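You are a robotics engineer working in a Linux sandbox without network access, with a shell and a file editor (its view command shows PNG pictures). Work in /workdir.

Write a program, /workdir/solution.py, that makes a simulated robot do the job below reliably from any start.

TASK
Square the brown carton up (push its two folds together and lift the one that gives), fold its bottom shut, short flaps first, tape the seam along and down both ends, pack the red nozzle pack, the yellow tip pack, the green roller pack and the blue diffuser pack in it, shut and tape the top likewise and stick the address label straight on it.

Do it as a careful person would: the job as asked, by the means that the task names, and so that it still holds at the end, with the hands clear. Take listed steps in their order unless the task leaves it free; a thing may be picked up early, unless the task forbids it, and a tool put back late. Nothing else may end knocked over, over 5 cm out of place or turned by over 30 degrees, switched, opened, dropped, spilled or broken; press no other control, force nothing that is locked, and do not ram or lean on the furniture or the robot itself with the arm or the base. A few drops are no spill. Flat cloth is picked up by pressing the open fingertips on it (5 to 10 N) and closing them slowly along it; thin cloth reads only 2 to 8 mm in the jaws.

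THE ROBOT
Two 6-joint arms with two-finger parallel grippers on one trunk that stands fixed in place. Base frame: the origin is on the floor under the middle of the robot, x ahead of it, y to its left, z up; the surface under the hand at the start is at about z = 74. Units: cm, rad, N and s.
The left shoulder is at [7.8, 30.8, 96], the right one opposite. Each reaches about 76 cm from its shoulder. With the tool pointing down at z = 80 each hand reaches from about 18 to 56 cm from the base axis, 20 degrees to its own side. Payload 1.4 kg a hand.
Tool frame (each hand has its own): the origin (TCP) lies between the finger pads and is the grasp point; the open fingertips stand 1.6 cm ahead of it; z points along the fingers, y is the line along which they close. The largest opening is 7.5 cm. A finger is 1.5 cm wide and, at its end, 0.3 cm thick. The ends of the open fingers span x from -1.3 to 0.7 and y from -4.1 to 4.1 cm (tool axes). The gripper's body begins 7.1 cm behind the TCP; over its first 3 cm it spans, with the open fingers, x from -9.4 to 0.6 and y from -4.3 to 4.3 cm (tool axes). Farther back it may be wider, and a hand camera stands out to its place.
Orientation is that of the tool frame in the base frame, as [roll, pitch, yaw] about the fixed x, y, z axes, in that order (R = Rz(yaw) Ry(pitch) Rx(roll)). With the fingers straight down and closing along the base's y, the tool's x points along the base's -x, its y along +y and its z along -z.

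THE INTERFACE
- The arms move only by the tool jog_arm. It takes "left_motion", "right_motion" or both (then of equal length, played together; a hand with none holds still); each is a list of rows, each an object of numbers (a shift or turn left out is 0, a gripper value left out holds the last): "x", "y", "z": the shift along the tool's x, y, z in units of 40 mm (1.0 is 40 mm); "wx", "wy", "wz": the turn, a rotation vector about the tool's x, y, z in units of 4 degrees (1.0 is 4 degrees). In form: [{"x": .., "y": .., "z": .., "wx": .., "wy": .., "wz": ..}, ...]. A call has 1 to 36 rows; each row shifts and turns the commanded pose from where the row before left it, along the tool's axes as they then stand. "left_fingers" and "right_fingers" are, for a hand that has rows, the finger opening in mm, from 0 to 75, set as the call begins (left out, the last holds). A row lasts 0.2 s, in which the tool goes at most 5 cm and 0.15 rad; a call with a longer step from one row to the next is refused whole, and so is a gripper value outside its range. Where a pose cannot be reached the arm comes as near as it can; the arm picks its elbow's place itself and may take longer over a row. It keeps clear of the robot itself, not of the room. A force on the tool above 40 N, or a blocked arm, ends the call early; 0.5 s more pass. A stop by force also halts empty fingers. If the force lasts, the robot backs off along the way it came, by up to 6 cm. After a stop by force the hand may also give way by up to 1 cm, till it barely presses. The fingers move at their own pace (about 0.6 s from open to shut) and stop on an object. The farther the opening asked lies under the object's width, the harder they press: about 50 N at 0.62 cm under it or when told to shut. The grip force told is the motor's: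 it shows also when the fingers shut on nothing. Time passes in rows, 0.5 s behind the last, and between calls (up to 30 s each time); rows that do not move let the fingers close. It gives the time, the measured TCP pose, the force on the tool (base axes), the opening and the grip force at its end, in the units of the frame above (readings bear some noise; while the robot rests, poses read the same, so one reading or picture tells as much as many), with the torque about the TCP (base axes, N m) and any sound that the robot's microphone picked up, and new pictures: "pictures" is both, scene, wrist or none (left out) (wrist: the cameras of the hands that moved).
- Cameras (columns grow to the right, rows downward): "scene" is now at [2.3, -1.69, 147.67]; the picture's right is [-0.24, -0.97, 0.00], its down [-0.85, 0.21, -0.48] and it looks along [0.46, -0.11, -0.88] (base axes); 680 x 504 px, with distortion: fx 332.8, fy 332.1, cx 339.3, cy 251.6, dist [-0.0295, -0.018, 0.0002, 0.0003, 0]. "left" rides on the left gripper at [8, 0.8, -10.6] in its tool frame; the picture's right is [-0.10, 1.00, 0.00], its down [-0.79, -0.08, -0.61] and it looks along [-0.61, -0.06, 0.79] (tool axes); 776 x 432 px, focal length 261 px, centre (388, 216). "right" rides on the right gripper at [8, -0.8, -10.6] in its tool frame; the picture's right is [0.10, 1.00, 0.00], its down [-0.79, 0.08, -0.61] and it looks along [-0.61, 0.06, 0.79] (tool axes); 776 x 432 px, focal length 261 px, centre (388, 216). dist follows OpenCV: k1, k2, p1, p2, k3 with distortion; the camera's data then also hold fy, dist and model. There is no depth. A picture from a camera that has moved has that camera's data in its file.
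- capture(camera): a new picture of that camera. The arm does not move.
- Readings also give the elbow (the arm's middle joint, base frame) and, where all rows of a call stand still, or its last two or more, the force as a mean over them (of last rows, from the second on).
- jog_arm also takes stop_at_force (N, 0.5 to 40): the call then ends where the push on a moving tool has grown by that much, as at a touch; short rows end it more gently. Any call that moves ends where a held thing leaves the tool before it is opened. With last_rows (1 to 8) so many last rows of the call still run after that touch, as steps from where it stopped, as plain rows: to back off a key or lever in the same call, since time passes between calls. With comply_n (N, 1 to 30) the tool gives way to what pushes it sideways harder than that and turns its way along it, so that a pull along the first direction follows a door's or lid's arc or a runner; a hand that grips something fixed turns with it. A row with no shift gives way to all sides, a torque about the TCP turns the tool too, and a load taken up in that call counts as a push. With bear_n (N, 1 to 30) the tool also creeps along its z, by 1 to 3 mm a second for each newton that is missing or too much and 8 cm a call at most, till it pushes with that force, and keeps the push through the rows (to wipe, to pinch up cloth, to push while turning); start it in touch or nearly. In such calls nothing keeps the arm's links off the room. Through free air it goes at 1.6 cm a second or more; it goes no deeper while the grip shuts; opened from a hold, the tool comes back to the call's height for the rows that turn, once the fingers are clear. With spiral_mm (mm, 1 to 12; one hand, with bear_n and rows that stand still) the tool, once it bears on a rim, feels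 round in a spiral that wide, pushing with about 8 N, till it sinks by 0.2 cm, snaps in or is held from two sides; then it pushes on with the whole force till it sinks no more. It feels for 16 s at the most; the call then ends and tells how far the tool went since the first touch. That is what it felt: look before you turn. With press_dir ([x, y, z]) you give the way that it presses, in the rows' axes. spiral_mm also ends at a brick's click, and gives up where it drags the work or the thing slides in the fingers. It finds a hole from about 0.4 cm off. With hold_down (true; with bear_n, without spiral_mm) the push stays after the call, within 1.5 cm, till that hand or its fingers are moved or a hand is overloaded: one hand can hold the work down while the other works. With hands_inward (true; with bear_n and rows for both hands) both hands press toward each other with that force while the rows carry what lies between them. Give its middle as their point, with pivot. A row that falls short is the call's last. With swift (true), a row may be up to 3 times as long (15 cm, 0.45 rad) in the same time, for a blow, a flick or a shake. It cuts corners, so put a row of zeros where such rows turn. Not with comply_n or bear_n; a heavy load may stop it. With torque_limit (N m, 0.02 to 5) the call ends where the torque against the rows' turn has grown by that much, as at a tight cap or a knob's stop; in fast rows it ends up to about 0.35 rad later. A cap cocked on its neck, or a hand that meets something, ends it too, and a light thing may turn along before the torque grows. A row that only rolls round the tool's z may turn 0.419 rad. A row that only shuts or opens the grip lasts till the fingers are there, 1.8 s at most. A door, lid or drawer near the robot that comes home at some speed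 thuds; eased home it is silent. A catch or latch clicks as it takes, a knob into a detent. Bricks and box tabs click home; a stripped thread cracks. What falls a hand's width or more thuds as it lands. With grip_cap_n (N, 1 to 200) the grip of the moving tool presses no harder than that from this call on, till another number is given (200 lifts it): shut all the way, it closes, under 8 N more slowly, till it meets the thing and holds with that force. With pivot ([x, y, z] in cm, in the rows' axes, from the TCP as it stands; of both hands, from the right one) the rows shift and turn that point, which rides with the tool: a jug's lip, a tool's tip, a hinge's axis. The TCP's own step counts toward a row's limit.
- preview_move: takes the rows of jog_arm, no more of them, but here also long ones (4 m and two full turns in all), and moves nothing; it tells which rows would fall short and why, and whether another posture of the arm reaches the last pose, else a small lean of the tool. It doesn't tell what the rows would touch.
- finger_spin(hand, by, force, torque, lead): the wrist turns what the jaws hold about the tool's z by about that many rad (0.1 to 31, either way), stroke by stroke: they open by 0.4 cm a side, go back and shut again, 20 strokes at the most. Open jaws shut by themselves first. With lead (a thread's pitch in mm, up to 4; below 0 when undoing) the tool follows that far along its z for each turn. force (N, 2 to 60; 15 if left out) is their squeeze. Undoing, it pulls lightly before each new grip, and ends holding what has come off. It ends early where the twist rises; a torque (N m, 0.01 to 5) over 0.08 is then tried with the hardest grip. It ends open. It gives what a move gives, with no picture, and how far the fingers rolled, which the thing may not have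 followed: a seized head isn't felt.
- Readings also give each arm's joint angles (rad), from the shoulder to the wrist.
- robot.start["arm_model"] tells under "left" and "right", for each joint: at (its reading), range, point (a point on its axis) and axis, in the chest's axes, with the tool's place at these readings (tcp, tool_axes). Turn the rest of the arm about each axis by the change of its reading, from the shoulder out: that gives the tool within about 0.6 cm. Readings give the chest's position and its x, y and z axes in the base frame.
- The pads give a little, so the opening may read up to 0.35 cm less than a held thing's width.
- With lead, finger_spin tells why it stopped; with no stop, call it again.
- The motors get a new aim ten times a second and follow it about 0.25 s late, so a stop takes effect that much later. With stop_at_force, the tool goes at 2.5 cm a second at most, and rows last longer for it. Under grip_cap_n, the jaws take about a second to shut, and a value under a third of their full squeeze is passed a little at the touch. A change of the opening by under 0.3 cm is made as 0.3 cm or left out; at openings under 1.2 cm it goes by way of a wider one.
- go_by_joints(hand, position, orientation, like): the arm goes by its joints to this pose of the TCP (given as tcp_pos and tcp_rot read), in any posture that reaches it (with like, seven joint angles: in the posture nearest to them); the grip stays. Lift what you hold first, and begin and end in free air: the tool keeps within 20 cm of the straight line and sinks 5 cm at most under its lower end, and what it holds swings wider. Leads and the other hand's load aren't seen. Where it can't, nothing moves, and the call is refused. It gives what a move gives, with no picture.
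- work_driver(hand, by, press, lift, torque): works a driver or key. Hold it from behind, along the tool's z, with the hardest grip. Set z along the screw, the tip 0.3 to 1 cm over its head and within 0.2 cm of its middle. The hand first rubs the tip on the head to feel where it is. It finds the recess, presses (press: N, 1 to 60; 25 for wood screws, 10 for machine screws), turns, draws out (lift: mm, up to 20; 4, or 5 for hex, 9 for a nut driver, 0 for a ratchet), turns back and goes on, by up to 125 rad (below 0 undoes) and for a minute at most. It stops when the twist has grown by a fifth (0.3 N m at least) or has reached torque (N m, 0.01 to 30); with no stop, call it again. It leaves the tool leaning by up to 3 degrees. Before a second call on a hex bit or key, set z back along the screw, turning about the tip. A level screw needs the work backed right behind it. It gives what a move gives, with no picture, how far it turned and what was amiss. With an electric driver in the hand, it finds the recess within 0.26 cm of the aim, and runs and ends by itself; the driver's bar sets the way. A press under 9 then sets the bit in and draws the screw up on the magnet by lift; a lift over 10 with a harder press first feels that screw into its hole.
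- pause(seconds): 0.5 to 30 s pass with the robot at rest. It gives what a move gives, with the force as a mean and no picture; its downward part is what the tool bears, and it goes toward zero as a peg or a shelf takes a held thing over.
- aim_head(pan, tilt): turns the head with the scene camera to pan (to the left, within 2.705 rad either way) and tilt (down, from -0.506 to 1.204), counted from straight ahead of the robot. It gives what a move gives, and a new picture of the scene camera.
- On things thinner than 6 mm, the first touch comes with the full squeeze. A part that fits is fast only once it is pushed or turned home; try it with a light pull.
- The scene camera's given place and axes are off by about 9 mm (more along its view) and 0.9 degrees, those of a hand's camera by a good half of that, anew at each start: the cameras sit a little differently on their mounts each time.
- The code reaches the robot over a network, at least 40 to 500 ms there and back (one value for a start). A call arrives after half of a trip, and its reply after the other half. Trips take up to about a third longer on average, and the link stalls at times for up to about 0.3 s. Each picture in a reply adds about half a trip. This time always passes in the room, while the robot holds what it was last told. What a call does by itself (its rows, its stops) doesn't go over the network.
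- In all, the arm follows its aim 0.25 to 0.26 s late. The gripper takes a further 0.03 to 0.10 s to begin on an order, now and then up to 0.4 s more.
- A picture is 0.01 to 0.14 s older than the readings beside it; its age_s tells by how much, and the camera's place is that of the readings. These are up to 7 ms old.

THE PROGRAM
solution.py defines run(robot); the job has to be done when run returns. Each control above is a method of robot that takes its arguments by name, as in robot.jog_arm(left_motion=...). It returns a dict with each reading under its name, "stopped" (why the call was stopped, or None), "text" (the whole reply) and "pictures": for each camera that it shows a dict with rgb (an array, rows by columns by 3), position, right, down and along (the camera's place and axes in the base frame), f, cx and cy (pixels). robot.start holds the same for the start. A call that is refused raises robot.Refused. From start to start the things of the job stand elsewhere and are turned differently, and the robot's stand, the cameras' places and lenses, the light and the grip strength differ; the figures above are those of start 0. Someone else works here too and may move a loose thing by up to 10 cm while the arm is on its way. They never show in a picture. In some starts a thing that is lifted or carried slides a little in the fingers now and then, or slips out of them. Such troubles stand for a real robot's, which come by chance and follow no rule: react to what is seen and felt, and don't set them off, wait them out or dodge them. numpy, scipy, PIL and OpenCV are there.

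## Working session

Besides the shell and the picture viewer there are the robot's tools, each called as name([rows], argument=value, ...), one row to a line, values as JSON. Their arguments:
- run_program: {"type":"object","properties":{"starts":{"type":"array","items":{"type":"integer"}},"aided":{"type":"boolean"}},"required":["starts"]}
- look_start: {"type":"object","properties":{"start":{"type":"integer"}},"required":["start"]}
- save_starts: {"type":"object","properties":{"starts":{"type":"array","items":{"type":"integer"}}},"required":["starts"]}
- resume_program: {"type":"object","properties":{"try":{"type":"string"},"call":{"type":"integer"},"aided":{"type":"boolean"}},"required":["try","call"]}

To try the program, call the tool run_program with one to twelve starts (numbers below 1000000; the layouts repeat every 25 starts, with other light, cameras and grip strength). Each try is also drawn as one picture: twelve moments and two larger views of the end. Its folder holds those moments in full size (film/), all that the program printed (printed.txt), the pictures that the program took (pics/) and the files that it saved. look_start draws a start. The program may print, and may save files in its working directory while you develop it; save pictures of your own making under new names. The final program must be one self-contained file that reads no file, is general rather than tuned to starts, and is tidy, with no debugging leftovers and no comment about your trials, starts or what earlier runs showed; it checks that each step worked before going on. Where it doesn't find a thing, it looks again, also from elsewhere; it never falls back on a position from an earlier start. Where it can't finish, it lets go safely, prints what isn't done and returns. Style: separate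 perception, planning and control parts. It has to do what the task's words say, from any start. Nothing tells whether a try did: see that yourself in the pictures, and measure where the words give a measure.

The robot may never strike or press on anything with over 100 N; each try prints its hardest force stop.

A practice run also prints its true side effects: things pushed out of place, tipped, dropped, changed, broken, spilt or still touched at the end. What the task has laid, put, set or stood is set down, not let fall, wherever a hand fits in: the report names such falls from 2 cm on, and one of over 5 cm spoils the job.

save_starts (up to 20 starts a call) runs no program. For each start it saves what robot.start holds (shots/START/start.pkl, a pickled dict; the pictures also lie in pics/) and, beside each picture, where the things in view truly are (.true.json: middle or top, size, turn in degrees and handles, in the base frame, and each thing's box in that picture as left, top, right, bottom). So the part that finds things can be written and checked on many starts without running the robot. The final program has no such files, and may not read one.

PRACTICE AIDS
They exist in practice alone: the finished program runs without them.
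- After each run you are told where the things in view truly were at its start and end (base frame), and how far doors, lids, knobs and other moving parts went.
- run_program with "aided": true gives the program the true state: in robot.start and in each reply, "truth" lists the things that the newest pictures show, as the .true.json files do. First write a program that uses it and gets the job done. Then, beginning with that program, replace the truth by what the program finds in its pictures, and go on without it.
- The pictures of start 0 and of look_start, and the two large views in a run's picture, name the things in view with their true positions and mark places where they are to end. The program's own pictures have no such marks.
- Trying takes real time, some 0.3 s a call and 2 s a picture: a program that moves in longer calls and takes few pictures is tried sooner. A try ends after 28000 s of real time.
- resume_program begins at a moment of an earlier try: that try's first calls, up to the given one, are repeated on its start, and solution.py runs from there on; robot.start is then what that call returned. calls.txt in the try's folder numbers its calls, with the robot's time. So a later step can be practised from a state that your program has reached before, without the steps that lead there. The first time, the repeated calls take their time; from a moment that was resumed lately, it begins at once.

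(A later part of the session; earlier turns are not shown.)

```bash
cd /workdir; cat src/e_job.py | sed -n 420,610p; cat src/d_control.py
```

```text
        arms.move({"right": self.carrying(2.5)}, step=1.5)
        arms.move({"right": [self.carrying(0.0), gun_grasp_pose(self.gun_rest, -0.3)]}, step=0.5)
        self.bench.gun, self.gun_rest = self.gun_rest, None
        arms.let_go("right", 6.0)
        arms.move({"right": shifted(arms.aim["right"], UP * 7.0)}, step=2.0)

    def lift_left_hand(self):
        self.arms.move({"left": [self.arms.pose("left"), shifted(self.arms.pose("left"), vec(0, 2.0, 4.5))]}, step=1.3)

    def tape(self, top):
        arms, bench = self.arms, self.bench
        self.shift_box(expect(plan_taping_place(self.station, top, bench.fixtures(), bench.table), "there is no room to tape in"))
        self.take_gun()
        self.see_carton()
        box = bench.carton
        roller = Roller(arms, box)
        arms.travel({"right": taping_pose(box, (0, -18.5, top - 3.0), -10, force=(0, 0))}, bench.blocks())
        roller.go(-18.5, top - 3.0, -10, learn=(0.7, 0.7, 0.7))
        fit = find_roller(self.eyes.scene(), roller.gun())
        expect(fit.seen > 0.5 and norm(fit.values[:2]) < 4.0, "the gun does not sit right in the hand")
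        roller.correct(box.R.T @ vec(*fit.values[:2], 0))
        self.hold_flaps(box, top)
        self.tape_first_end(roller, top)
        self.tape_seam(roller, top)
        self.tape_second_end(roller, top)
        self.lift_left_hand()
        self.park("left")
        self.put_gun()
        self.park()
        self.see_carton()
        seam, end = taped_share(self.eyes.scene(), bench.carton, top)
        expect(seam > 0.8 and end >= 2.0, "the tape does not cover the seam and the end")

    def hold_flaps(self, box, top):
        arms, hinge = self.arms, top + FLAPS[-1].rise
        arms.travel({"left": straddle_pose(box, hinge + 6.5)}, self.bench.blocks(), keep=2.0)
        arms.settle({"left": straddle_pose(box, hinge + 6.5)}, {"left": FULL_OPENING})
        for height, force in ((3.0, 6.0), (1.5, 14.0), (0.3, 20.0)):
            arms.move({"left": straddle_pose(box, hinge + height, force)}, step=0.8)
        arms.grip("left", 4.0)
        self.bench.form = shut_form(top)

    def tape_first_end(self, roller, top):
        low = top - 5.0
        for _ in range(2):
            roller.go(-WALL - 2.0, low, -10, learn=(0.7, 0.6, 0.6))
        for _ in range(2):
            roller.go(-WALL, low, -10, (5.0, 0.0))
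            roller.correct(LEFT * (-WALL - roller.place()[1]))
        self.arms.heard = ""
        for height in (top - 2.7, top - 0.7):
            roller.go(-WALL, height, -10, (4.0, 0.0))
        for height in np.arange(top, top + 3.0, 0.4):
            roller.go(-WALL, height, -10, (3.5, 0.0))
            if roller.place()[1] > -WALL + 0.9:
                break
        roller.drift[1:] = 0.0

    def tape_seam(self, roller, top):
        arms, bench = self.arms, self.bench

        def roll(*steps):
            for along, lean in steps:
                roller.go(along, top + ROLLER_RADIUS, lean, (0.0, -6.0))
                roller.correct(UP * 0.7 * (top + ROLLER_RADIUS - roller.place()[2]))

        roll((-10.0, -10), (-8.0, -7), (-6.0, -4), (-4.0, 0))
        self.lift_left_hand()
        arms.travel({"left": Pose(vec(42.0, 38.0, 98.0), pointing(55, -70))}, bench.blocks())
        roll((-2.0, 7), (0.0, 15), (2.0, 25), (4.0, 35), (6.0, 44), (7.5, 52))
        pose = expect(plan_hold_down(roller.box, top, bench.fixtures()), "the box cannot be held down")
        arms.travel({"left": shifted(pose, UP * 3.0)}, bench.blocks(), keep=2.0)
        for force in (7.5, 15.0):
            arms.move({"left": bearing("left", pose, (spot(pose, *TIP), -UP * force))})
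        roll((9.3, 52), (11.0, 52))

    def tape_second_end(self, roller, top):
        for along in np.arange(12.0, 16.0, 0.5):
            roller.go(along, top + ROLLER_RADIUS, 52, (0.0, -5.0))
            if roller.place()[2] < top + 0.3:
                break
        roller.go(max(roller.place()[1], WALL), top - 2.6, 52, (-1.0, 0.0), learn=(0.6, 0.0, 0.6))
        roller.go(WALL, top - 3.0, 52, (-5.0, 0.0))
        roller.correct(LEFT * (WALL - roller.place()[1]))
        for height in (top - 4.8, top - 6.5):
            roller.go(WALL, height, 52, (-5.0, 0.0))
        self.arms.heard = ""
        for lean in (42, 34, 27, 20, 14):
            roller.go(WALL, top - 6.5, lean, (-4.0, 0.0))
            if "snap" in self.arms.heard:
                break
        roller.go(WALL + 3.5, top - 5.5, lean)

    def return_gun(self):
        bench = self.bench
        for _ in range(3):
            if alike(bench.gun, self.gun_home, 2.0, 12.0):
                return
            frames, tow = expect(plan_tow_home(bench.gun, self.gun_home, bench.blocks("gun"), bench.table), "the gun cannot be put back")
            if alike(bench.gun, frames[-1], 1.2, 5.0):
                break
            self.tow_gun(frames, tow)
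        expect(alike(bench.gun, self.gun_home, 4.5, 27.0), "the gun is not back in its place")

    # --- Packing and labelling ---

    def pack(self, name):
        arms, bench = self.arms, self.bench
        self.shift_box(self.station, 2.5, 8.0)
        self.take_pack("left", name, expect(plan_pick(name, bench.packs[name], bench.blocks(name)), f"the {name} pack cannot be taken"))
        way = packing_way(bench.carton, SLOTS[name])
        arms.travel({"left": way[0]}, bench.blocks(name), keep=1.5)
        arms.settle({"left": way[0]})
        del bench.packs[name]
        self.held = None
        try:
            arms.move({"left": way[1:-1]}, step=1.3, turn=4.0)
            arms.move({"left": arms.lagging("left", shifted(way[-1], -UP * 0.4))}, step=0.8)
        finally:
            arms.let_go("left", arms.opening("left") + 0.9)
            arms.move({"left": way[-2::-1]}, step=1.7, turn=5.0)

    def stick_label(self):
        arms, bench = self.arms, self.bench
        for _ in range(3):
            place, pinch = expect(plan_label(bench.label, bench.carton, bench.fixtures(), bench.table), "the label cannot be reached")
            if place is bench.carton:
                break
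            self.shift_box(place)
        label, box = bench.label, bench.carton
        arms.travel({"right": PARKED["right"], "left": label_pose(label, pinch, -2.5)}, bench.blocks(), keep=2.0)
        arms.settle({"left": label_pose(label, pinch, -2.5)}, {"left": 3.0})
        fit = find_label(self.eyes.scene(), bench.table)
        expect(not trusted(fit) or alike(on_table(*fit.values), label, 1.5, 10.0), "the label has moved")
        arms.move({"left": arms.lagging("left", label_pose(label, pinch, LABEL_OVERLAP))}, step=0.8)
        arms.settle({"left": label_pose(label, pinch, LABEL_OVERLAP)})
        arms.grip("left", 0.0)
        arms.move({"left": [label_pose(label, pinch, LABEL_OVERLAP - back, up) for back, up in ((1.6, 1.0), (4.6, 2.5), (7.0, 4.0), (7.8, 7.0))]}, step=0.8)
        arms.travel({"left": laying_pose(box, pinch, 0.0, 7.0)}, bench.blocks("carton") + [box_block(box, UPRIGHT + 4.0)], keep=2.0, shut=False)
        for back, height in ((-0.6, 5.0), (-0.3, 3.0), (0.0, 1.2)):
            arms.move({"left": arms.lagging("left", laying_pose(box, pinch, back, height))}, step=0.8)
        dab = plan_dab(box, bench.fixtures())
        arms.travel({"right": dab(0, -3.0, 3.0)}, bench.blocks(), keep=2.0)
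        arms.move({"right": dab(0, -3.0, 0.0, 6.0)}, step=0.8)
        arms.move({"left": laying_pose(box, pinch, 0.0, 1.4)}, fingers={"left": 1.5}, wait=3)
        arms.move({"left": [laying_pose(box, pinch, 2.4, 1.6), laying_pose(box, pinch, 7.0, 3.0)]}, step=0.8)
        self.park("left")
        for across, along in ((0, 0.5), (-2.2, 4.0), (2.2, 4.0), (2.2, -4.0), (-2.2, -4.0)):
            arms.move({"right": [shifted(arms.pose("right"), UP * 1.5), dab(across, along, 1.5), dab(across, along, 0.0, 5.0)]}, step=1.0)
        arms.move({"right": shifted(arms.pose("right"), UP * 4.0)}, step=1.5)
        self.park()
        self.see_carton()
        fit = find_stuck_label(self.eyes.scene(), bench.carton)
        expect(trusted(fit) and abs(wrap(fit.values[2] - yaw_of(bench.carton.R), 90)) < 8.0, "the label is not seen straight on the box")

    def steps(self):
        """The job's steps in their order: what each is called, and what it does."""
        attempt, bottom_up, upright = self.attempt, standing_form(BOTTOM_UP), standing_form(UPRIGHT)
        return [("finding the things", self.look_round),
                ("squaring the carton up", lambda: attempt(self.square_up, tries=6)),
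                ("standing it bottom up", lambda: attempt(self.roll_box, (-2.5, HALF_WIDTH + 0.5), HALF_TUBE + 2.5, bottom_up)),
                ("folding its bottom shut", lambda: self.fold(BOTTOM_UP)),
                ("taping its bottom", lambda: attempt(self.tape, BOTTOM_UP, tries=3)),
                ("laying it over", lambda: attempt(self.roll_box, (0.0, 11.5), HALF_WIDTH, LYING, 11.5 - BOTTOM_UP / 2)),
                ("standing it upright", lambda: attempt(self.roll_box, (11.5 - BOTTOM_UP / 2, HALF_WIDTH), BOTTOM_UP - 11.5, upright)),
                *[(f"packing the {name} pack", functools.partial(attempt, self.pack, name)) for name in PACKS],
                ("folding its top shut", lambda: self.fold(UPRIGHT)),
                ("taping its top", lambda: attempt(self.tape, UPRIGHT, tries=3)),
                ("putting the tape gun back", lambda: attempt(self.return_gun)),
                ("sticking the label on", lambda: attempt(self.stick_label, tries=2))]


def run(robot):
    job = Job(robot)
    steps = job.steps()
    for number, (_, step) in enumerate(steps):
        try:
            step()
        except Trouble as trouble:
            print(f"Stopped because {trouble}. Not done: {', '.join(name for name, _ in steps[number:])}.")
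            with contextlib.suppress(Trouble):
                job.free_hands()
            return
    print("The carton is packed, taped and labelled.")


# =====================================================================================================================
# Control: moving the soft arms and the head, and the steps of the job.
# =====================================================================================================================

class Trouble(Exception):
    """A step did not work."""


def expect(condition, trouble):
    """Passes on what holds, and raises Trouble for what does not."""
    if not condition:
        raise Trouble(trouble)
    return condition


def together(steps):
    """A list of goals for some hands, as a list for each hand."""
    return {side: [step[side] for step in steps] for side in steps[0]}


class Arms:
    """Keeps the commanded pose of both hands and turns tool poses into the robot's rows."""

    def __init__(self, robot):
        self.robot = robot
        self.reply = robot.start
        self.aim = {side: self.pose(side) for side in SIDES}
        self.load = {side: np.zeros((0, 4)) for side in SIDES}
        self.heard = ""

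    def pose(self, side):
        turn = Rotation.from_euler("xyz", self.reply[side + "_tcp_rot"]).as_matrix()
        return Pose(np.array(self.reply[side + "_tcp_pos"], float), turn)

    def point(self, side, offset=TIP):
        return spot(self.pose(side), *offset)

    def opening(self, side):
        return float(self.reply[side + "_finger_gap"])

    def hand(self, side):
        return np.vstack([hand_balls(side, round(self.opening(side), 1)), self.load[side]])

    def lagging(self, side, goal):
        """The command for a goal close by, given how far the hand lags behind its command here."""
        now, aim = self.pose(side), self.aim[side]
        return Pose(goal.p + aim.p - now.p, aim.R @ now.R.T @ goal.R)

    def send(self, paths, fingers, options):
        """One call of the robot. Returns whether the hands were sent all the way."""
        call = dict(options)
        ways = {side: [self.aim[side]] + path for side, path in paths.items()}
        for side, way in ways.items():
            steps = [np.r_[a.R.T @ (b.p - a.p), np.degrees(turn_of(a.R.T @ b.R))] / 4.0 for a, b in zip(way, way[1:])]
            call[side + "_motion"] = [dict(zip(("x", "y", "z", "wx", "wy", "wz"), map(float, step))) for step in steps]
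        call.update({side + "_fingers": float(np.clip(10 * value, 0, 75)) for side, value in fingers.items()})
        try:
            self.reply = self.robot.jog_arm(**call)
        except self.robot.Refused as refusal:
            raise Trouble(f"a move was refused: {refusal}") from refusal
        self.heard += str(self.reply.get("heard") or "")
        short = re.search(r"out of reach.*?row (\d+).*?short by ([\d.]+) cm and ([\d.]+) rad", self.reply["text"])
        for side, way in ways.items():
            if self.reply["stopped"]:
                self.aim[side] = self.pose(side)
            elif short:
                a, b = way[int(short[1]) - 1], way[int(short[1])]
                missing = (float(short[2]) + 20 * float(short[3])) / (norm(b.p - a.p) + 20 * norm(turn_of(a.R.T @ b.R)) + 1e-6)
                self.aim[side] = between(b, a, min(missing, 1.0))
            else:
                self.aim[side] = way[-1]
        expect(not self.reply["stopped"], f"a move was stopped: {self.reply['stopped']}")
        return not short

    def move(self, goals, step=1.0, turn=3.5, fingers=None, wait=0, **options):
        """Moves hands in step along straight lines through their goals, at most step cm and turn degrees a row."""
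        goals = {side: goal if isinstance(goal, list) else [goal] for side, goal in goals.items()}
        at = {side: self.aim[side] for side in goals}
        paths = {side: [] for side in goals}
        for k in range(max(map(len, goals.values()))):
            to = {side: within_reach(side, goal[min(k, len(goal) - 1)]) for side, goal in goals.items()}
            count = 1 + int(max(max(norm(to[s].p - at[s].p) / step, angle_between(at[s].R, to[s].R) / turn) for s in to))
            for side in to:
                paths[side] += [between(at[side], to[side], (i + 1) / count) for i in range(count)]
            at = to
        paths = {side: path + path[-1:] * wait for side, path in paths.items()}
        return all(self.send({side: path[first:first + 36] for side, path in paths.items()}, fingers or {}, options)
                   for first in range(0, max(map(len, paths.values())), 36))

    def grip(self, side, opening, force=200.0):
        self.move({side: self.aim[side]}, fingers={side: opening}, wait=3, grip_cap_n=force)

    def let_go(self, side, opening):
        self.load[side] = np.zeros((0, 4))
        self.grip(side, opening)

    def settle(self, goals, fingers=None, tolerance=0.3):
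        """Takes out what the hands lag behind their goals, and sets the fingers meanwhile."""
        for _ in range(3):
            again = {}
            for side, goal in goals.items():
                now, aim = self.pose(side), self.aim[side]
                if norm(goal.p - now.p) > tolerance or side in (fingers or {}):
                    again[side] = Pose(aim.p + np.clip(goal.p - now.p, -1.5, 1.5), between(now, goal, 0.7).R @ now.R.T @ aim.R)
            if again:
                self.move(again, fingers=fingers, wait=1 if fingers else 0)
            fingers = None

    def travel(self, goals, blocks, keep=2.5, shut=True):
        """Brings hands to their goals by ways that keep clear of the blocks and of each other; empty hands shut."""
        goals = {side: goal for side, goal in goals.items() if not alike(goal, self.aim[side], 0.05, 0.2)}
        hands = {side: self.hand(side) for side in SIDES}
        ways = {}
        for order in itertools.permutations(goals):
            at, ways = dict(self.aim), {}
            for side in order:
                beside = arm_balls(other(side), at[other(side)], hands[other(side)])
                ways[side], at[side] = plan_travel(side, at[side], goals[side], hands[side], blocks, beside, keep), goals[side]
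            if all(ways.values()):
                break
        expect(all(ways.values()), "there is no free way for a hand")
        both = len(ways) == 2 and in_step(ways, hands)
        for part in [both] if both else [{side: way} for side, way in ways.items()]:
            fingers = {side: 0.0 for side in part if shut and not len(self.load[side]) and self.opening(side) > 0.2}
            expect(self.move(part, step=4.8, turn=8.2, fingers=fingers), "a hand fell short on its way")

    def pause(self, seconds):
        self.reply = self.robot.pause(seconds=seconds)


class Eyes:
    """Takes pictures and finds the things in them."""

    HEAD_POSES = ((0.0, 1.0), (-0.45, 0.95), (0.35, 1.0))

    def __init__(self, robot, arms):
        self.robot, self.arms = robot, arms
        self.mount, self.head = np.zeros(6), None

    def picture(self, head):
        if head == self.head:
            return self.robot.capture(camera="scene")["pictures"]["scene"]
        self.head = head
        return self.robot.aim_head(pan=head[0], tilt=head[1])["pictures"]["scene"]

    def calibrate(self):
        heads = ((-0.75, 1.1), (0.0, 1.2), (0.75, 1.1), (0.0, 0.65), self.HEAD_POSES[0])
        self.mount = calibrate_head([self.picture(head) for head in heads][::-1])

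    def scene(self, head=HEAD_POSES[0]):
        hiding = [arm_balls(side, self.arms.pose(side), hand_balls(side, round(self.arms.opening(side), 1))) for side in SIDES]
        return View(self.picture(head), self.mount, np.vstack(hiding))

    def hand(self, side):
        return View(self.robot.capture(camera=side)["pictures"][side])

    def find(self, finders):
        """The fits of those things that are found, each by its finder; for what is missed the head looks again, turned."""
        found = {}
        for head in self.HEAD_POSES:
            view = self.scene(head)
            fits = {name: finder(view) for name, finder in finders.items() if name not in found}
            found.update({name: fit.values for name, fit in fits.items() if trusted(fit)})
            if len(found) == len(finders):
                break
        return found
```

```bash
cd /workdir; cat src/c_planning.py; sed -n 1,235p src/c_poses.py
```

```text
# =====================================================================================================================
# Planning: what the hands would hit, ways that keep clear of it, and the hands' poses for each step of the job.
# =====================================================================================================================

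TABLE_BLOCK = block((70.0, 0.0, TABLE - 10.0), 0.0, (110.0, 200.0, 20.0))
ROBOT_BLOCKS = [block((0.0, 0.0, STAND_TOP - 20.0), 0.0, (2 * STAND_FRONT + 1.0, 95.0, 41.0)),
                block((-2.5, 0.0, 120.0), 0.0, (12.0, 12.0, 70.0))]
PARKED = {side: Pose(vec(20.0, -50.0 * INWARD[side], 98.0), pointing(10, -55 * INWARD[side])) for side in SIDES}


def other(side):
    return SIDES[side == "left"]


@functools.lru_cache(maxsize=64)
def hand_balls(side, opening):
    """Balls (x, y, z, radius in tool axes) that cover the fingers, the gripper's body and the hand camera."""
    balls = []
    for back in np.linspace(0.0, 8.7, 7):
        for x in np.linspace(0.6, -0.7 - back, 2 + int(back / 2)):
            for y in (opening / 2, opening / 2 + min(FINGER_THICKNESS + 0.25 * back, 2.2)):
                balls += [(x, y, 1.6 - back, 0.0), (x, -y, 1.6 - back, 0.0)]
    balls += [(x, y, -8.6, 1.5) for x in (-8.0, -5.6, -3.2, -0.8) for y in (-3.0, 0.0, 3.0)]
    balls += [(-HAND_CRANK, 0.0, z, 3.3) for z in (-11.5, -14.0, -16.6)]
    y = -0.8 * INWARD[side]
    return np.array(balls + [(2.0, y, -11.5, 1.0), (4.5, y, -11.5, 1.0), (8.3, y, -11.2, 2.0)])


def arm_balls(side, pose, hand):
    """Balls (x, y, z, radius in the room) that cover a hand at a pose and its arm."""
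    places, axes, _ = arm_chain(side, solve_joints(side, pose)[0])
    shoulder, elbow, wrist, bend = places[1:5]
    links = [np.r_[end + (elbow - end) * t, 4.0] for end in (wrist, shoulder) for t in (0.0, 0.25, 0.5, 0.75)]
    links += [np.r_[point - 5.5 * INWARD[side] * axes[4], 3.5] for point in (bend, (bend + wrist) / 2)]
    return np.vstack([np.column_stack([pose.p + hand[:, :3] @ pose.R.T, hand[:, 3]]), links, np.r_[elbow, 4.0]])


def ball_clearance(a, b):
    a, b = a[a[:, 3] > 0], np.vstack([b[b[:, 3] > 0], b[b[:, 3] == 0][::3]])
    return (np.linalg.norm(a[:, None, :3] - b[None, :, :3], axis=2) - a[:, None, 3] - b[None, :, 3]).min()


def fitness(side, poses, hand, blocks, touched=()):
    """Above zero where an arm reaches the poses and keeps clear of the blocks; only the fingers may meet what is touched."""
    margin = min(reach_margin(side, *poses), 0.15)
    for pose in poses:
        if margin > 0:
            balls = arm_balls(side, pose, hand)
            margin = min(margin, (clearance(balls, blocks) - 0.6) / 10, clearance(balls[balls[:, 3] > 0], [TABLE_BLOCK, *touched]) / 10)
    return margin


def best_of(options, rate, cost=lambda option: 0.0):
    """Of the options that rate above zero, the best once its cost is taken off; None if there is none."""
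    best, highest = None, -np.inf
    for price, option in sorted(((cost(option), option) for option in options), key=lambda pair: pair[0]):
        if 0.15 - price <= highest:
            break
        rating = min(rate(option), 0.15)
        if rating > 0 and rating - price > highest:
            best, highest = option, rating - price
    return best


def joint_line(a, b):
    count = int(np.abs((b - a) * (12, 12, 8, 8, 8, 8)).max()) + 1
    return [a + (b - a) * (k + 1) / count for k in range(count)]


def plan_travel(side, start, goal, hand, blocks, other_arm, keep):
    """Tool poses from start to goal that keep clear of the blocks and the other arm, or None."""
    blocks = [*blocks, TABLE_BLOCK, *ROBOT_BLOCKS]

    def room(pose):
        balls = arm_balls(side, pose, hand)
        return min(clearance(balls, blocks), ball_clearance(balls, other_arm) - 1.0)

    ends = [(pose, room(pose)) for pose in (start, goal)]
    if ball_clearance(arm_balls(side, goal, hand), other_arm) < 0:
        return None

    def free(a, b):
        for q in joint_line(a, b):
            pose = arm_chain(side, q)[2]
            need = min([keep] + [at - 0.2 + 0.2 * norm(pose.p - end.p) for end, at in ends])
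            if room(pose) < need:
                return False
        return True

    random = np.random.default_rng(0)
    first, last = (np.clip(solve_joints(side, pose)[0], JOINT_LOW, JOINT_HIGH) for pose in (start, goal))
    trees = [[first]], [[last]]
    way = [first, last] if free(first, last) else None
    for attempt in range(900):
        if way:
            break
        grown, facing = trees[attempt % 2], trees[1 - attempt % 2]
        branch = grown[random.integers(len(grown))]
        pose = arm_chain(side, branch[-1])[2]
        step = (5 * UP - 4 * pose.R[:, 2]) * random.uniform(0, 2) + random.normal(0, 4, 3)
        q, margin = solve_joints(side, Pose(pose.p + step, turned_by(random.normal(0, 0.2, 3)) @ pose.R))
        if margin < 0.05 or not free(branch[-1], q):
            continue
        grown.append(branch + [q])
        nearest = min(facing, key=lambda b: norm(b[-1] - q))
        if free(q, nearest[-1]):
            way = (grown[-1] + nearest[::-1])[::1 - 2 * (attempt % 2)]
    if not way:
        return None
    joints, at = [], 0
    while at < len(way) - 1:
        far = next(k for k in range(len(way) - 1, at, -1) if k == at + 1 or free(way[at], way[k]))
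        joints += joint_line(way[at], way[far])
        at = far
    return [arm_chain(side, q)[2] for q in joints[:-1]] + [goal]


def in_step(ways, hands):
    """Both arms' ways stretched to one length, or None if the arms would then meet."""
    count = max(map(len, ways.values()))
    stretched = {side: [way[math.ceil((k + 1) * len(way) / count) - 1] for k in range(count)] for side, way in ways.items()}
    for left, right in zip(stretched["left"][:-1], stretched["right"]):
        if ball_clearance(arm_balls("left", left, hands["left"]), arm_balls("right", right, hands["right"])) < 4.0:
            return None
    return stretched


# --- The flat carton ---

# A fingertip that presses on something flat: where (in that thing's frame) and how the hand leans.
Press = namedtuple("Press", "point lean swing camera")
LEANS = tuple(itertools.product((25, 35, 45, 55, 62, 68), (0, -30, 30), (-1, 1)))


def press_pose(side, frame, press, height=0.0, force=None):
    point = spot(frame, *press.point) + UP * height
    pose = placing(point, leaning(azimuth_from(side, point) + press.swing, press.lean, press.camera), finger_edge(-press.camera))
    return pose if force is None else bearing(side, pose, (point, force))


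def plan_press(side, frames, points, blocks, table, touched=()):
    """How a fingertip can press on one of the points of a flat thing all along its frames."""
    def rate(press):
        if not all(within(table, spot(frame, *press.point), 2.5) for frame in frames):
            return -1.0
        poses = [press_pose(side, frame, press) for frame in frames] + [press_pose(side, frames[0], press, 3.0)]
        return fitness(side, poses, hand_balls(side, 0.0), blocks, touched)

    return best_of([Press(point, *lean) for point in points for lean in LEANS], rate,
                   lambda press: 0.001 * (abs(press.lean - 35) + abs(press.swing)) + 0.01 * (press.camera != INWARD[side])
                   + 0.01 * points.index(press.point))


def plan_pull(name, pack, blocks, table):
    """A hand, frames and a press that pull a far pack towards that hand's shoulder; None if there are none."""
    for side in sorted(SIDES, key=lambda side: norm(pack.p - SHOULDER[side])):
        for swing, length in itertools.product((0, 25, -25, 50, -50), (9.0, 6.0)):
            way = rot_z(azimuth_from(side, pack.p) + swing) @ -AHEAD
            frames = sweep(pack, shifted(pack, way * length), 4)
            if min(gap_between(block_on(frame, PACKS[name]), blocks) for frame in frames[1:]) > 1.0:
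                press = plan_press(side, frames, [tuple(pack.R.T @ way * -0.4 + UP * PACKS[name][2])], blocks, table)
                if press:
                    return frames, {side: press}
    return None


def sweep(start, goal, count=5):
    return [between(start, goal, t) for t in np.linspace(0, 1, count)]


def plan_drag(start, goal, blocks, table):
    """Frames and two presses that drag the flat carton to a goal, or as far towards it as one go allows; None if none do."""
    points = {"left": [(x, y, 1.1) for y in (5, 8, 0) for x in (0, -4, 4, 9, -9)],
              "right": [(x, y, 1.3) for y in (-19, -15, -23) for x in (0, -4, 4, 9, -9)]}
    for part in (1.0, 0.6, 0.35):
        frames = sweep(start, between(start, goal, part))
        presses = {side: plan_press(side, frames, points[side], blocks, table) for side in SIDES}
        if all(presses.values()) and all(ball_clearance(*[arm_balls(side, press_pose(side, frame, presses[side]), hand_balls(side, 0.0))
                                                          for side in SIDES]) > 2.0 for frame in frames):
            return frames, presses
    return None


FORK_OPENING, OVERBEND = 0.5, 133.0
BRACING_TIP, FORK_TIP = finger_edge(1), finger_edge(-1, FORK_OPENING)


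def bracing_pose(carton, point, angle=0.0, force=np.zeros(3)):
    """The left fingertip at the fold that stays down; it leans and then backs away as the short walls pass an angle."""
    point = point + carton.R @ LEFT * max(0.0, 9.2 * math.tan(math.radians(max(angle - 90, 0))) - 5.0)
    pose = placing(point, leaning(yaw_of(carton.R) - 65, np.interp(angle, (30, 105), (28, 58)), -1), BRACING_TIP)
    return bearing("left", pose, (point, force))


def fork_pose(carton, point, force=np.zeros(3)):
    """The right fingertips, a little apart, at the fold that gives."""
    return bearing("right", placing(point, leaning(yaw_of(carton.R) + 65, 40, 1), FORK_TIP), (point, force))


def fold_arc(angle, radius=SHORT_WALL):
    """How far the fold that gives has come, in the carton's frame, when the short walls stand at an angle."""
    return vec(0.0, SHORT_WALL - radius * cos(angle), radius * sin(angle) - 0.5)


def plan_squaring_place(carton, station, blocks, table, bother):
    """Where the flat carton is best squared: where it lies, unless a place by the station is worth the bother."""
    def rate(frame):
        braced, giving = spot(frame, 0, FOLD_BRACED, 0), spot(frame, 0, FOLD_GIVING, 0)
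        along = frame.R @ LEFT
        if not within(table, [braced + 3 * along, giving - 3 * along, frame.p], 6.0):
            return -1.0
        swept = min(gap_between(flat_block(f), blocks) for f in sweep(carton, frame)[1:]) - min(gap_between(flat_block(carton), blocks), 1.5)
        left = [bracing_pose(frame, braced + 0.5 * UP, angle) for angle in (0, 105, OVERBEND)]
        right = [fork_pose(frame, giving - 3.5 * along)] + [fork_pose(frame, giving + frame.R @ fold_arc(angle)) for angle in (60, OVERBEND)]
        return min(0.05 + swept / 10, fitness("left", left, hand_balls("left", 0.0), blocks), fitness("right", right, hand_balls("right", FORK_OPENING), blocks))

    def cost(frame):
        offset = frame.p - station.p + 7.0 * LEFT
        return 0.008 * norm(offset * vec(1, 0.7, 0)) + 0.003 * abs(yaw_of(frame.R) + 3) + bother * (frame is not carton)

    places = [on_table(station.p[0] + x, station.p[1] + y, yaw) for x in range(-6, 5, 2) for y in range(-11, 6, 2) for yaw in (-15, -3, 9)]
    return best_of([carton] + places, rate, cost)


# --- Squeezing the box between two fingertips; a frame then stands for the point between them ---

Hold = namedtuple("Hold", "pitch lean")
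LEVEL_HOLDS = tuple(Hold(pitch, lean) for pitch in range(-30, 100, 10) for lean in (24, 30, 40, 50, 60))
ROLLING_HOLDS = tuple(Hold(pitch, lean) for pitch in range(50, 95, 5) for lean in (35, 45, 55))
SQUEEZE, STAND_OFF = 8.0, 2.8


def squeeze_pose(side, frame, hold, gap=0.0, force=0.0):
    forward, inward = rot_y(-hold.pitch), INWARD[side] * LEFT
    R = tool_axes(forward @ -UP * cos(hold.lean) + inward * sin(hold.lean), forward @ -AHEAD)
    point = frame.p - frame.R @ inward * (HALF_LENGTH + gap)
    pose = placing(point, frame.R @ R, finger_edge(INWARD[side]))
    return bearing(side, pose, (point, frame.R @ inward * force + 0.5 * UP)) if force else pose


def plan_holds(frames, holds, carton, blocks, least=0.0):
    """For both hands, a hold that lasts through the frames; None if there is none."""
    def rate(side, hold):
        hand = hand_balls(side, 0.0)
        poses = [squeeze_pose(side, frame, hold) for frame in frames[1::2]] + [squeeze_pose(side, frames[k], hold, STAND_OFF) for k in (0, -1)]
        commands = [squeeze_pose(side, frame, hold, 0.0, SQUEEZE) for frame in frames[::2]]
        return min(reach_margin(side, *commands), 0.03 + fitness(side, [squeeze_pose(side, frames[0], hold)], hand, [], [carton]),
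                   fitness(side, poses, hand, [*blocks, *ROBOT_BLOCKS])) - least

    chosen = {side: best_of(holds, functools.partial(rate, side), lambda hold: 0.0006 * abs(hold.lean - 43)) for side in SIDES}
    return chosen if all(chosen.values()) else None


def plan_shift(box, goal, height, carton, blocks):
    """Frames and holds that slide and turn the box, held at a height, to a goal or part of the way; None if none do."""
    for part in (1.0, 0.6, 0.35):
        frames = [shifted(frame, UP * height) for frame in sweep(box, between(box, goal, part))]
        holds = plan_holds(frames, LEVEL_HOLDS, carton, blocks)
        if holds:
            return frames, holds
    return None


def plan_roll(start, end, ahead, carton, blocks):
    """Frames and holds that roll the box forward onto the face that lies ahead of the grip; None if none do."""
    high = start.p[2] - TABLE

    def edge(angle):
        return rot_y(angle) @ vec(ahead, 0, -high)

    def landed(angle):
        return Pose(spot(end, -high, 0, 0) - end.R @ edge(angle), end.R)

    for turn in (90, 85, 80, 75, 70):
        frames = [start]
        for t in np.linspace(0, 1, 7):
            p, R = between(start, landed(turn), t)
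            frames.append(Pose(vec(*p[:2], TABLE + 1.5 - edge(turn * t)[2]), R @ rot_y(turn * t)))
        frames += [Pose(landed(angle).p - UP * sink, end.R @ rot_y(turn)) for angle, sink in ((turn, 0), (45 + turn / 2, 0.3), (90, 0.3))]
        holds = plan_holds(frames, ROLLING_HOLDS, carton, blocks, 0.03)
        if holds:
            return frames, holds
    return None


# --- The flaps ---

def flap_contacts(flap, top, angle, back=0.0):
    """In the box's frame: the point, tool axes and force of the fingertip that folds a flap and of the one that braces the box."""
    m, hinge = INWARD[flap.side], top + flap.rise
    if flap.end > 90:
        radius, lateral = np.interp(angle, (0, 45, 100), (5.6, 5.0, 5.4)), np.zeros(3)
        folding, bracing = pointing(np.interp(angle, (60, 130), (40, 24)), m * 90), pointing(40, -m * 90)
    else:
        radius, lateral = np.interp(angle, (0, 30, 60), (5.6, 5.0, 4.4)), LEFT * 0.5 * m
        folding, bracing = pointing(45, m * 55), pointing(55, -35) if flap.side == "right" else pointing(50, 75)
    force = flap.reach / 11.0 * np.interp(angle, (0, 15, 30, 45), (16, 26, 33, 36)) / radius
    way = np.interp(angle, (0, 15, 75, 90, 150), (10, 18, 72, 90, 150))
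    tip = flap.out * (flap.half - radius * sin(angle) + 0.7 * cos(angle) + back) + UP * (hinge + radius * cos(angle) + 0.4 * sin(angle))
    wall = -flap.out * (flap.half + 0.8 + back) + UP * (hinge - 1.8)
    return {flap.side: (tip + lateral, folding, -force * (flap.out * cos(way) + UP * sin(way))),
            other(flap.side): (wall - lateral, bracing, force * flap.out * max(cos(way), 0.0))}


def contact_pose(side, box, point, axes, force, effort=1.0):
    return bearing(side, placing(spot(box, *point), box.R @ axes), (spot(box, *point), box.R @ force * effort))


def flap_poses(box, flap, top, angle, back=0.0, effort=0.0):
    return {side: contact_pose(side, box, *contact, effort) for side, contact in flap_contacts(flap, top, angle, back).items()}


def straddle_pose(box, height, force=0.0):
    """The open left hand with one fingertip on each long flap."""
    point = spot(box, 0, 3.0, height)
    return bearing("left", placing(point, box.R @ pointing(40, -90)), (point, -UP * force))


# --- The packs ---

# Where a pack goes in the box: the hand's place across and along, its lean and pitch, and how far off its middle the pack is held.
Slot = namedtuple("Slot", "across along lean pitch overhang")
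SLOTS = {"red": Slot(-2.7, -1.8, -7, 12, 2.4), "yellow": Slot(3.6, -6.0, 12, 34, -1.2),
         "green": Slot(-2.9, -6.2, -7, 34, -0.6), "blue": Slot(4.0, -1.8, 12, 12, 2.0)}
GRIP_HEIGHT, BOX_FLOOR, HOVER = 2.4, 0.7, 5.0

# How a pack is taken: the hand's azimuth as seen from the pack, its pitch and how far off its middle the pack is held.
Pick = namedtuple("Pick", "azimuth pitch overhang")


def pick_pose(pack, pick, height=0.0):
    way = pack.R @ rot_z(pick.azimuth)
    return Pose(pack.p + way @ vec(pick.overhang, 0, GRIP_HEIGHT + height), way @ pointing(pick.pitch))


def picks_of(name, overhang):
    square = PACKS[name][0] - PACKS[name][1] < 0.1
    return [Pick(azimuth, pitch, overhang) for azimuth in range(0, 360, 90 if square else 180) for pitch in (6, 12, 20, 27, 34, 40, 45)]


def pick_fitness(side, pack, pick, blocks, opening=FULL_OPENING):
    return fitness(side, [pick_pose(pack, pick), pick_pose(pack, pick, HOVER)], hand_balls(side, opening), blocks)


def plan_pick(name, pack, blocks, least=0.0):
    """How the left hand takes a pack so that it will lie level in its slot, or None."""
    slot = SLOTS[name]
    picks = [pick for pick in picks_of(name, slot.overhang) if abs(pick.pitch - slot.pitch) <= 22]
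    return best_of(picks, lambda pick: pick_fitness("left", pack, pick, blocks) - least, lambda pick: 0.006 * abs(pick.pitch - slot.pitch))


def plan_set_aside(side, name, pack, blocks, needed, table, standing):
    """A pick and a free place for a pack, outside the needed room, from which the left hand can pack it later; or None."""
    def rate(option):
        pick, place = option
        solid = block_on(place, PACKS[name])
        if not within(table, corners(solid), 2.5) or reach_margin(side, pick_pose(place, pick)) < 0.02:
            return -1.0
        room = min(gap_between(solid, needed), gap_between(solid, blocks) - 2.8)
        if room < 0 or not plan_pick(name, place, [*blocks, *standing], 0.04):
```

```bash
cd /workdir; sed -n 235,460p src/c_poses.py
```

```text
        if room < 0 or not plan_pick(name, place, [*blocks, *standing], 0.04):
            return -1.0
        return min(0.08 + room / 25, usable[pick], pick_fitness(side, place, pick, blocks))

    usable = {pick: pick_fitness(side, pack, pick, blocks) for pick in picks_of(name, 0.0)}
    picks = sorted((pick for pick in usable if usable[pick] > 0), key=lambda pick: 0.002 * abs(pick.pitch - 25) - usable[pick])[:3]
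    options = [(pick, on_table(x, y, azimuth - pick.azimuth)) for pick in picks for azimuth in (-90, -45, 0, 45)
               for x in np.arange(26.0, 66.0, 2.5) for y in np.arange(-10.0, 45.0, 2.5)]
    return best_of(options, rate, lambda option: 0.0012 * norm(option[1].p - vec(42, 38, TABLE)))


def packing_way(box, slot):
    """The left hand's poses from above the open box down to a slot."""
    def at(across, along, height, lean, pitch):
        return Pose(spot(box, across, along, height), box.R @ rot_y(-lean) @ pointing(pitch, -90))
    low = BOX_FLOOR + GRIP_HEIGHT
    return [at(0, -5.6, 22.0, 6, 38), at(0, -6.1, 11.5, 3, 36), at(slot.across, slot.along - 0.2, low + 3.5, slot.lean, slot.pitch),
            at(slot.across, slot.along, low, slot.lean, slot.pitch)]


def plan_station(blocks, table):
    """Where the box stands while it is folded and packed."""
    def rate(box):
        poses = {"left": [pose for slot in SLOTS.values() for pose in packing_way(box, slot)], "right": []}
        for flap, top in itertools.product(FLAPS, (BOTTOM_UP, UPRIGHT)):
            for step in ((0, 2.5, 0), (45, 0, 1), (flap.end, 0, 1)):
                for side, pose in flap_poses(box, flap, top, *step).items():
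                    poses[side].append(pose)
        return min(0.06 + edge_distance(table, corners(box_block(box, 0))) / 25, 0.04 + gap_between(block_on(box, (26, 24, 1)), blocks) / 25,
                   *(0.04 + fitness(side, poses[side], hand_balls(side, 0.0), blocks) for side in SIDES))

    places = [on_table(x, y, 0) for x in range(34, 52) for y in range(-9, 6)]
    return best_of(places, rate, lambda box: 0.004 * norm(box.p - vec(42.5, -3.5, TABLE)))


def room_needed(station):
    """The room that the box and the hands take at the station, with what the box hides behind it."""
    return [block_on(station, (80.0, 60.0, 10.0), x=22.0, y=-12.0)]


# --- The tape gun ---

GUN_GRASP = Pose(vec(-5.8, -1.75, -0.8), pointing(-12, 180))
GUN_MIDDLE, GUN_WEIGHT = vec(2.2, -1.0, 0.0), 5.0
GUN_BALLS = np.array([(3.75 + 3 * cos(a), 0.85 + 3 * sin(a), 0, 3.0) for a in range(0, 360, 60)] + [(11.5, -2.8, 0, 2.8)]
                     + [(14.15, -5.05, z, 1.3) for z in (-1.7, 1.7)] + [(x, -1.75, 0, 1.6) for x in (-14, -11, -8)], float)
GUN_IN_HAND = np.column_stack([(GUN_BALLS[:, :3] - GUN_GRASP.p) @ GUN_GRASP.R, GUN_BALLS[:, 3]])
WALL = HALF_LENGTH + ROLLER_RADIUS


def gun_grasp_pose(gun, height=0.0):
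    return Pose(spot(gun, *(GUN_GRASP.p + UP * (GUN_HEIGHT + height))), gun.R @ GUN_GRASP.R)


def gun_fitness(gun, blocks):
    """Above zero where the gun lies so that it can be taken up for taping."""
    return fitness("right", [gun_grasp_pose(gun, height) for height in (0.0, 8.0)], hand_balls("right", 6.0), blocks)


# How the end of the handle is held to tow the gun over the table; as the jaws shut, they turn the gun by skew.
Tow = namedtuple("Tow", "pitch lean skew")
TOW_POINT = vec(-12.8, -1.75, 0.0)


def towing_pose(gun, tow, height=0.0):
    return placing(spot(gun, *TOW_POINT) + UP * (1.8 + height), gun.R @ pointing(tow.pitch, 0, tow.lean))


def turned_about(frame, point, angle):
    """A frame turned about one of its points."""
    return Pose(spot(Pose(spot(frame, *point), frame.R @ rot_z(angle)), *-point), frame.R @ rot_z(angle))


def gun_sweep(start, goal):
    """The gun's frames on a way along which its roll runs straight."""
    ends = [Pose(spot(frame, *GUN_ROLL), frame.R) for frame in (start, goal)]
    return [Pose(spot(frame, *-GUN_ROLL), frame.R) for frame in sweep(*ends)]


def plan_tow(gun, places, suits, cost, blocks, table):
    """The frames and the hold by which the gun is towed to the cheapest of the places that suits; None if none does."""
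    def reached(frame, tow):
        return fitness("right", [towing_pose(frame, tow, height) for height in (0.0, HOVER)], hand_balls("right", 5.5), blocks)

    tows = [Tow(*values) for values in itertools.product((10, 20, 30, 40, 48), (0, -6, -12), (0, -10, -20, -28))]
    starts = {tow: turned_about(gun, TOW_POINT, tow.skew) for tow in tows}
    margins = {tow: reached(starts[tow], tow) for tow in tows}
    room = min(2.0, *(gap_between(part, blocks) for part in gun_blocks(gun)))

    def tow_to(place):
        return best_of([tow for tow in tows if margins[tow] > 0], lambda tow: min(margins[tow], reached(place, tow)),
                       lambda tow: 0.004 * abs(tow.lean) + 0.003 * abs(tow.skew) + 0.0005 * abs(tow.pitch - 25))

    def rate(place):
        margin = suits(place)
        tow = tow_to(place) if margin > 0 else None
        if tow is None:
            return -1.0
        parts = [part for frame in gun_sweep(starts[tow], place)[1:] for part in gun_blocks(frame)]
        return min(margin, margins[tow] + 0.05, reached(place, tow) + 0.05, edge_distance(table, corners(parts[-2])) / 20,
                   0.1 + (min(gap_between(part, blocks) for part in parts) - room) / 10)

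    place = best_of(places, rate, cost)
    return place and (gun_sweep(starts[tow_to(place)], place), tow_to(place))


def plan_tow_ready(gun, blocks, table):
    """A short tow to where the gun can be taken up."""
    places = [shifted(turned_about(gun, GUN_ROLL, turn), vec(x, y, 0)) for x in range(-24, 13, 3) for y in range(-18, 19, 3)
              for turn in range(-21, 90, 7)]
    return plan_tow(gun, places, lambda place: gun_fitness(place, blocks) - 0.07,
                    lambda place: 0.004 * norm(spot(place, *GUN_ROLL) - spot(gun, *GUN_ROLL)) + 0.0012 * angle_between(place.R, gun.R), blocks, table)


def plan_tow_home(gun, home, blocks, table):
    """A tow back to where the gun was found, as closely as the arm can."""
    places = [shifted(turned_about(home, vec(0, 0, 0), turn), vec(x, y, 0)) for x in (0, -1, -2) for y in (0, 1, 2) for turn in range(0, -21, -4)]
    return plan_tow(gun, places, lambda place: 0.1, lambda place: 0.02 * norm(place.p - home.p) + 0.003 * angle_between(place.R, home.R), blocks, table)


def taping_pose(box, at, lean, roller=GUN_ROLLER, force=None):
    """The right hand when the roller is at a point of the box's frame and the gun's handle leans ahead of it by an angle."""
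    way = box.R @ LEFT
    down = -UP * cos(lean) - way * sin(lean)
    R = np.column_stack([down, np.cross(np.cross(UP, way), down), np.cross(UP, way)])
    point = spot(box, *at)
    pose = Pose(point + R @ (GUN_GRASP.p - roller), R @ GUN_GRASP.R)
    if force is None:
        return pose
    return bearing("right", pose, (point + R @ (GUN_MIDDLE - roller), UP * GUN_WEIGHT), (point, box.R @ vec(0, *force)))


def taping_course(box, top):
    """Some poses of the right hand along the tape's course: before the left hand lets go of the flaps, and after it."""
    first = ((-18.0, -4.0, -10), (-WALL, -5.5, -10), (-WALL, 1.2, -10), (-4.0, 1.2, 0))
    second = ((8.0, 1.2, 52), (WALL, 0.0, 52), (WALL, -6.5, 52), (WALL, -6.5, 22), (WALL + 4.0, -5.5, 22))
    return [[taping_pose(box, (0, along, top + height), lean, force=(0, 0)) for along, height, lean in part] for part in (first, second)]


def plan_hold_down(box, top, blocks):
    """A pose of the shut left hand on the taped box that keeps farthest from the gun at the second end."""
    gun_hand = np.vstack([hand_balls("right", 2.6), GUN_IN_HAND])
    gun_arm = np.vstack([arm_balls("right", pose, gun_hand) for pose in taping_course(box, top)[1]])

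    def rate(pose):
        margin = fitness("left", [pose, shifted(pose, UP * 3)], hand_balls("left", 0.0), blocks)
        return margin if margin < 0.03 else min(margin, 0.03 + ball_clearance(arm_balls("left", pose, hand_balls("left", 0.0)), gun_arm) / 100)

    return best_of([placing(spot(box, 3.8, along, top), pointing(pitch, azimuth)) for along in (-3, -1, 1)
                    for pitch in (30, 40, 50) for azimuth in range(-115, -30, 15)], rate)


def plan_taping_place(station, top, blocks, table):
    """Where and how the box stands while it is taped."""
    gun_hand = np.vstack([hand_balls("right", 2.6), GUN_IN_HAND])

    def rate(box):
        course = sum(taping_course(box, top), [])
        margin = min(reach_margin("right", *course), reach_margin("left", straddle_pose(box, top + 6.5), straddle_pose(box, top, 20)),
                     0.1 + edge_distance(table, corners(box_block(box, 0))) / 30)
        for pose in course if margin > 0 else ():
            margin = min(margin, (clearance(arm_balls("right", pose, gun_hand), blocks) - 1.0) / 15)
        return min(margin, min(gap_between(box_block(frame, 1), blocks) for frame in sweep(station, box)) / 15) if margin > 0 else margin

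    places = [on_table(x, y, yaw) for x in np.arange(35, 53, 1.5) for y in np.arange(-18, 8, 1.5) for yaw in (45, 50, 55, 60)]
    return best_of(places, rate, lambda box: 0.003 * norm(box.p - station.p + 3 * LEFT) + 0.002 * abs(yaw_of(box.R) - 55))


# --- The label ---

# How the label is held: the hand's azimuth as seen from the label, how steeply it dips, and the camera's side.
Pinch = namedtuple("Pinch", "swing dip camera")
LABEL_OVERLAP = 1.8


def label_pose(label, pinch, along, height=0.0):
    """The left hand with its fingertips that far onto the label."""
    tip = spot(label, along - LABEL_LENGTH / 2, 0, FEEDER_HEIGHT + height)
    return placing(tip, leaning(yaw_of(label.R) + pinch.swing, 90 - pinch.dip, pinch.camera))


def laying_pose(box, pinch, back, height, turn=0.0):
    """The left hand holding the label by its end over the box's top."""
    tip = spot(box, 0, LABEL_LENGTH / 2 - LABEL_OVERLAP + back, UPRIGHT + height)
    return placing(tip, leaning(yaw_of(box.R) - 90 + pinch.swing + turn, 90 - max(pinch.dip, 22), pinch.camera))


def plan_label(label, box, blocks, table):
    """A place for the box, best where it stands, and a pinch with which the label can be taken and laid on it; or None."""
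    def rate(option):
        place, pinch = option
        solid = box_block(place, UPRIGHT)
        taking = [label_pose(label, pinch, along, height) for along, height in ((LABEL_OVERLAP, 0), (-2.5, 0), (-6, 5))]
        laying = [laying_pose(place, pinch, back, height) for back, height in ((0, 1.2), (0, 7), (7, 3))]
        margin = min(reach_margin("left", *taking, *laying), 0.1 + edge_distance(table, corners(solid)) / 30)
        if margin < 0:
            return margin
        return min(margin, fitness("left", taking, hand_balls("left", 3.0), [solid], blocks),
                   fitness("left", laying, hand_balls("left", 0.0), blocks, [solid]) + 0.05, gap_between(solid, blocks) / 15)

    pinches = [Pinch(*values) for values in itertools.product((0, -10, 10, -20, 20, -30, 30), (14, 20, 26), (1, -1))]
    places = [box] + [shifted(box, vec(x, y, 0)) for x in (-6, -3, 0, 3) for y in (-16, -12, -8, -4, 4, 8, 12, 16)]
    return best_of(list(itertools.product(places, pinches)), rate,
                   lambda option: 0.001 * (abs(option[1].swing) + 2 * abs(option[1].dip - 18)) + 0.002 * norm(option[0].p - box.p)
                   + 0.08 * (option[0] is not box))


def plan_dab(box, blocks):
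    """The pose of the shut right hand that presses on a point of the label, as a function of that point and the force."""
    def pose(axes, across, along, height, force=0.0):
        point = spot(box, across, along, UPRIGHT + height)
        return bearing("right", placing(point, box.R @ pointing(*axes)), (point, -UP * force))

    def rate(axes):
        return 0.2 + fitness("right", [pose(axes, x, y, 0.0) for x in (-2.2, 2.2) for y in (-4.0, 4.0)], hand_balls("right", 0.0), blocks)

    axes = max(itertools.product((20, 30, 40, 50), (20, 0, -20, -40)), key=lambda axes: min(rate(axes), 0.3) - 0.001 * (axes[0] - axes[1]))
    return functools.partial(pose, axes)
```

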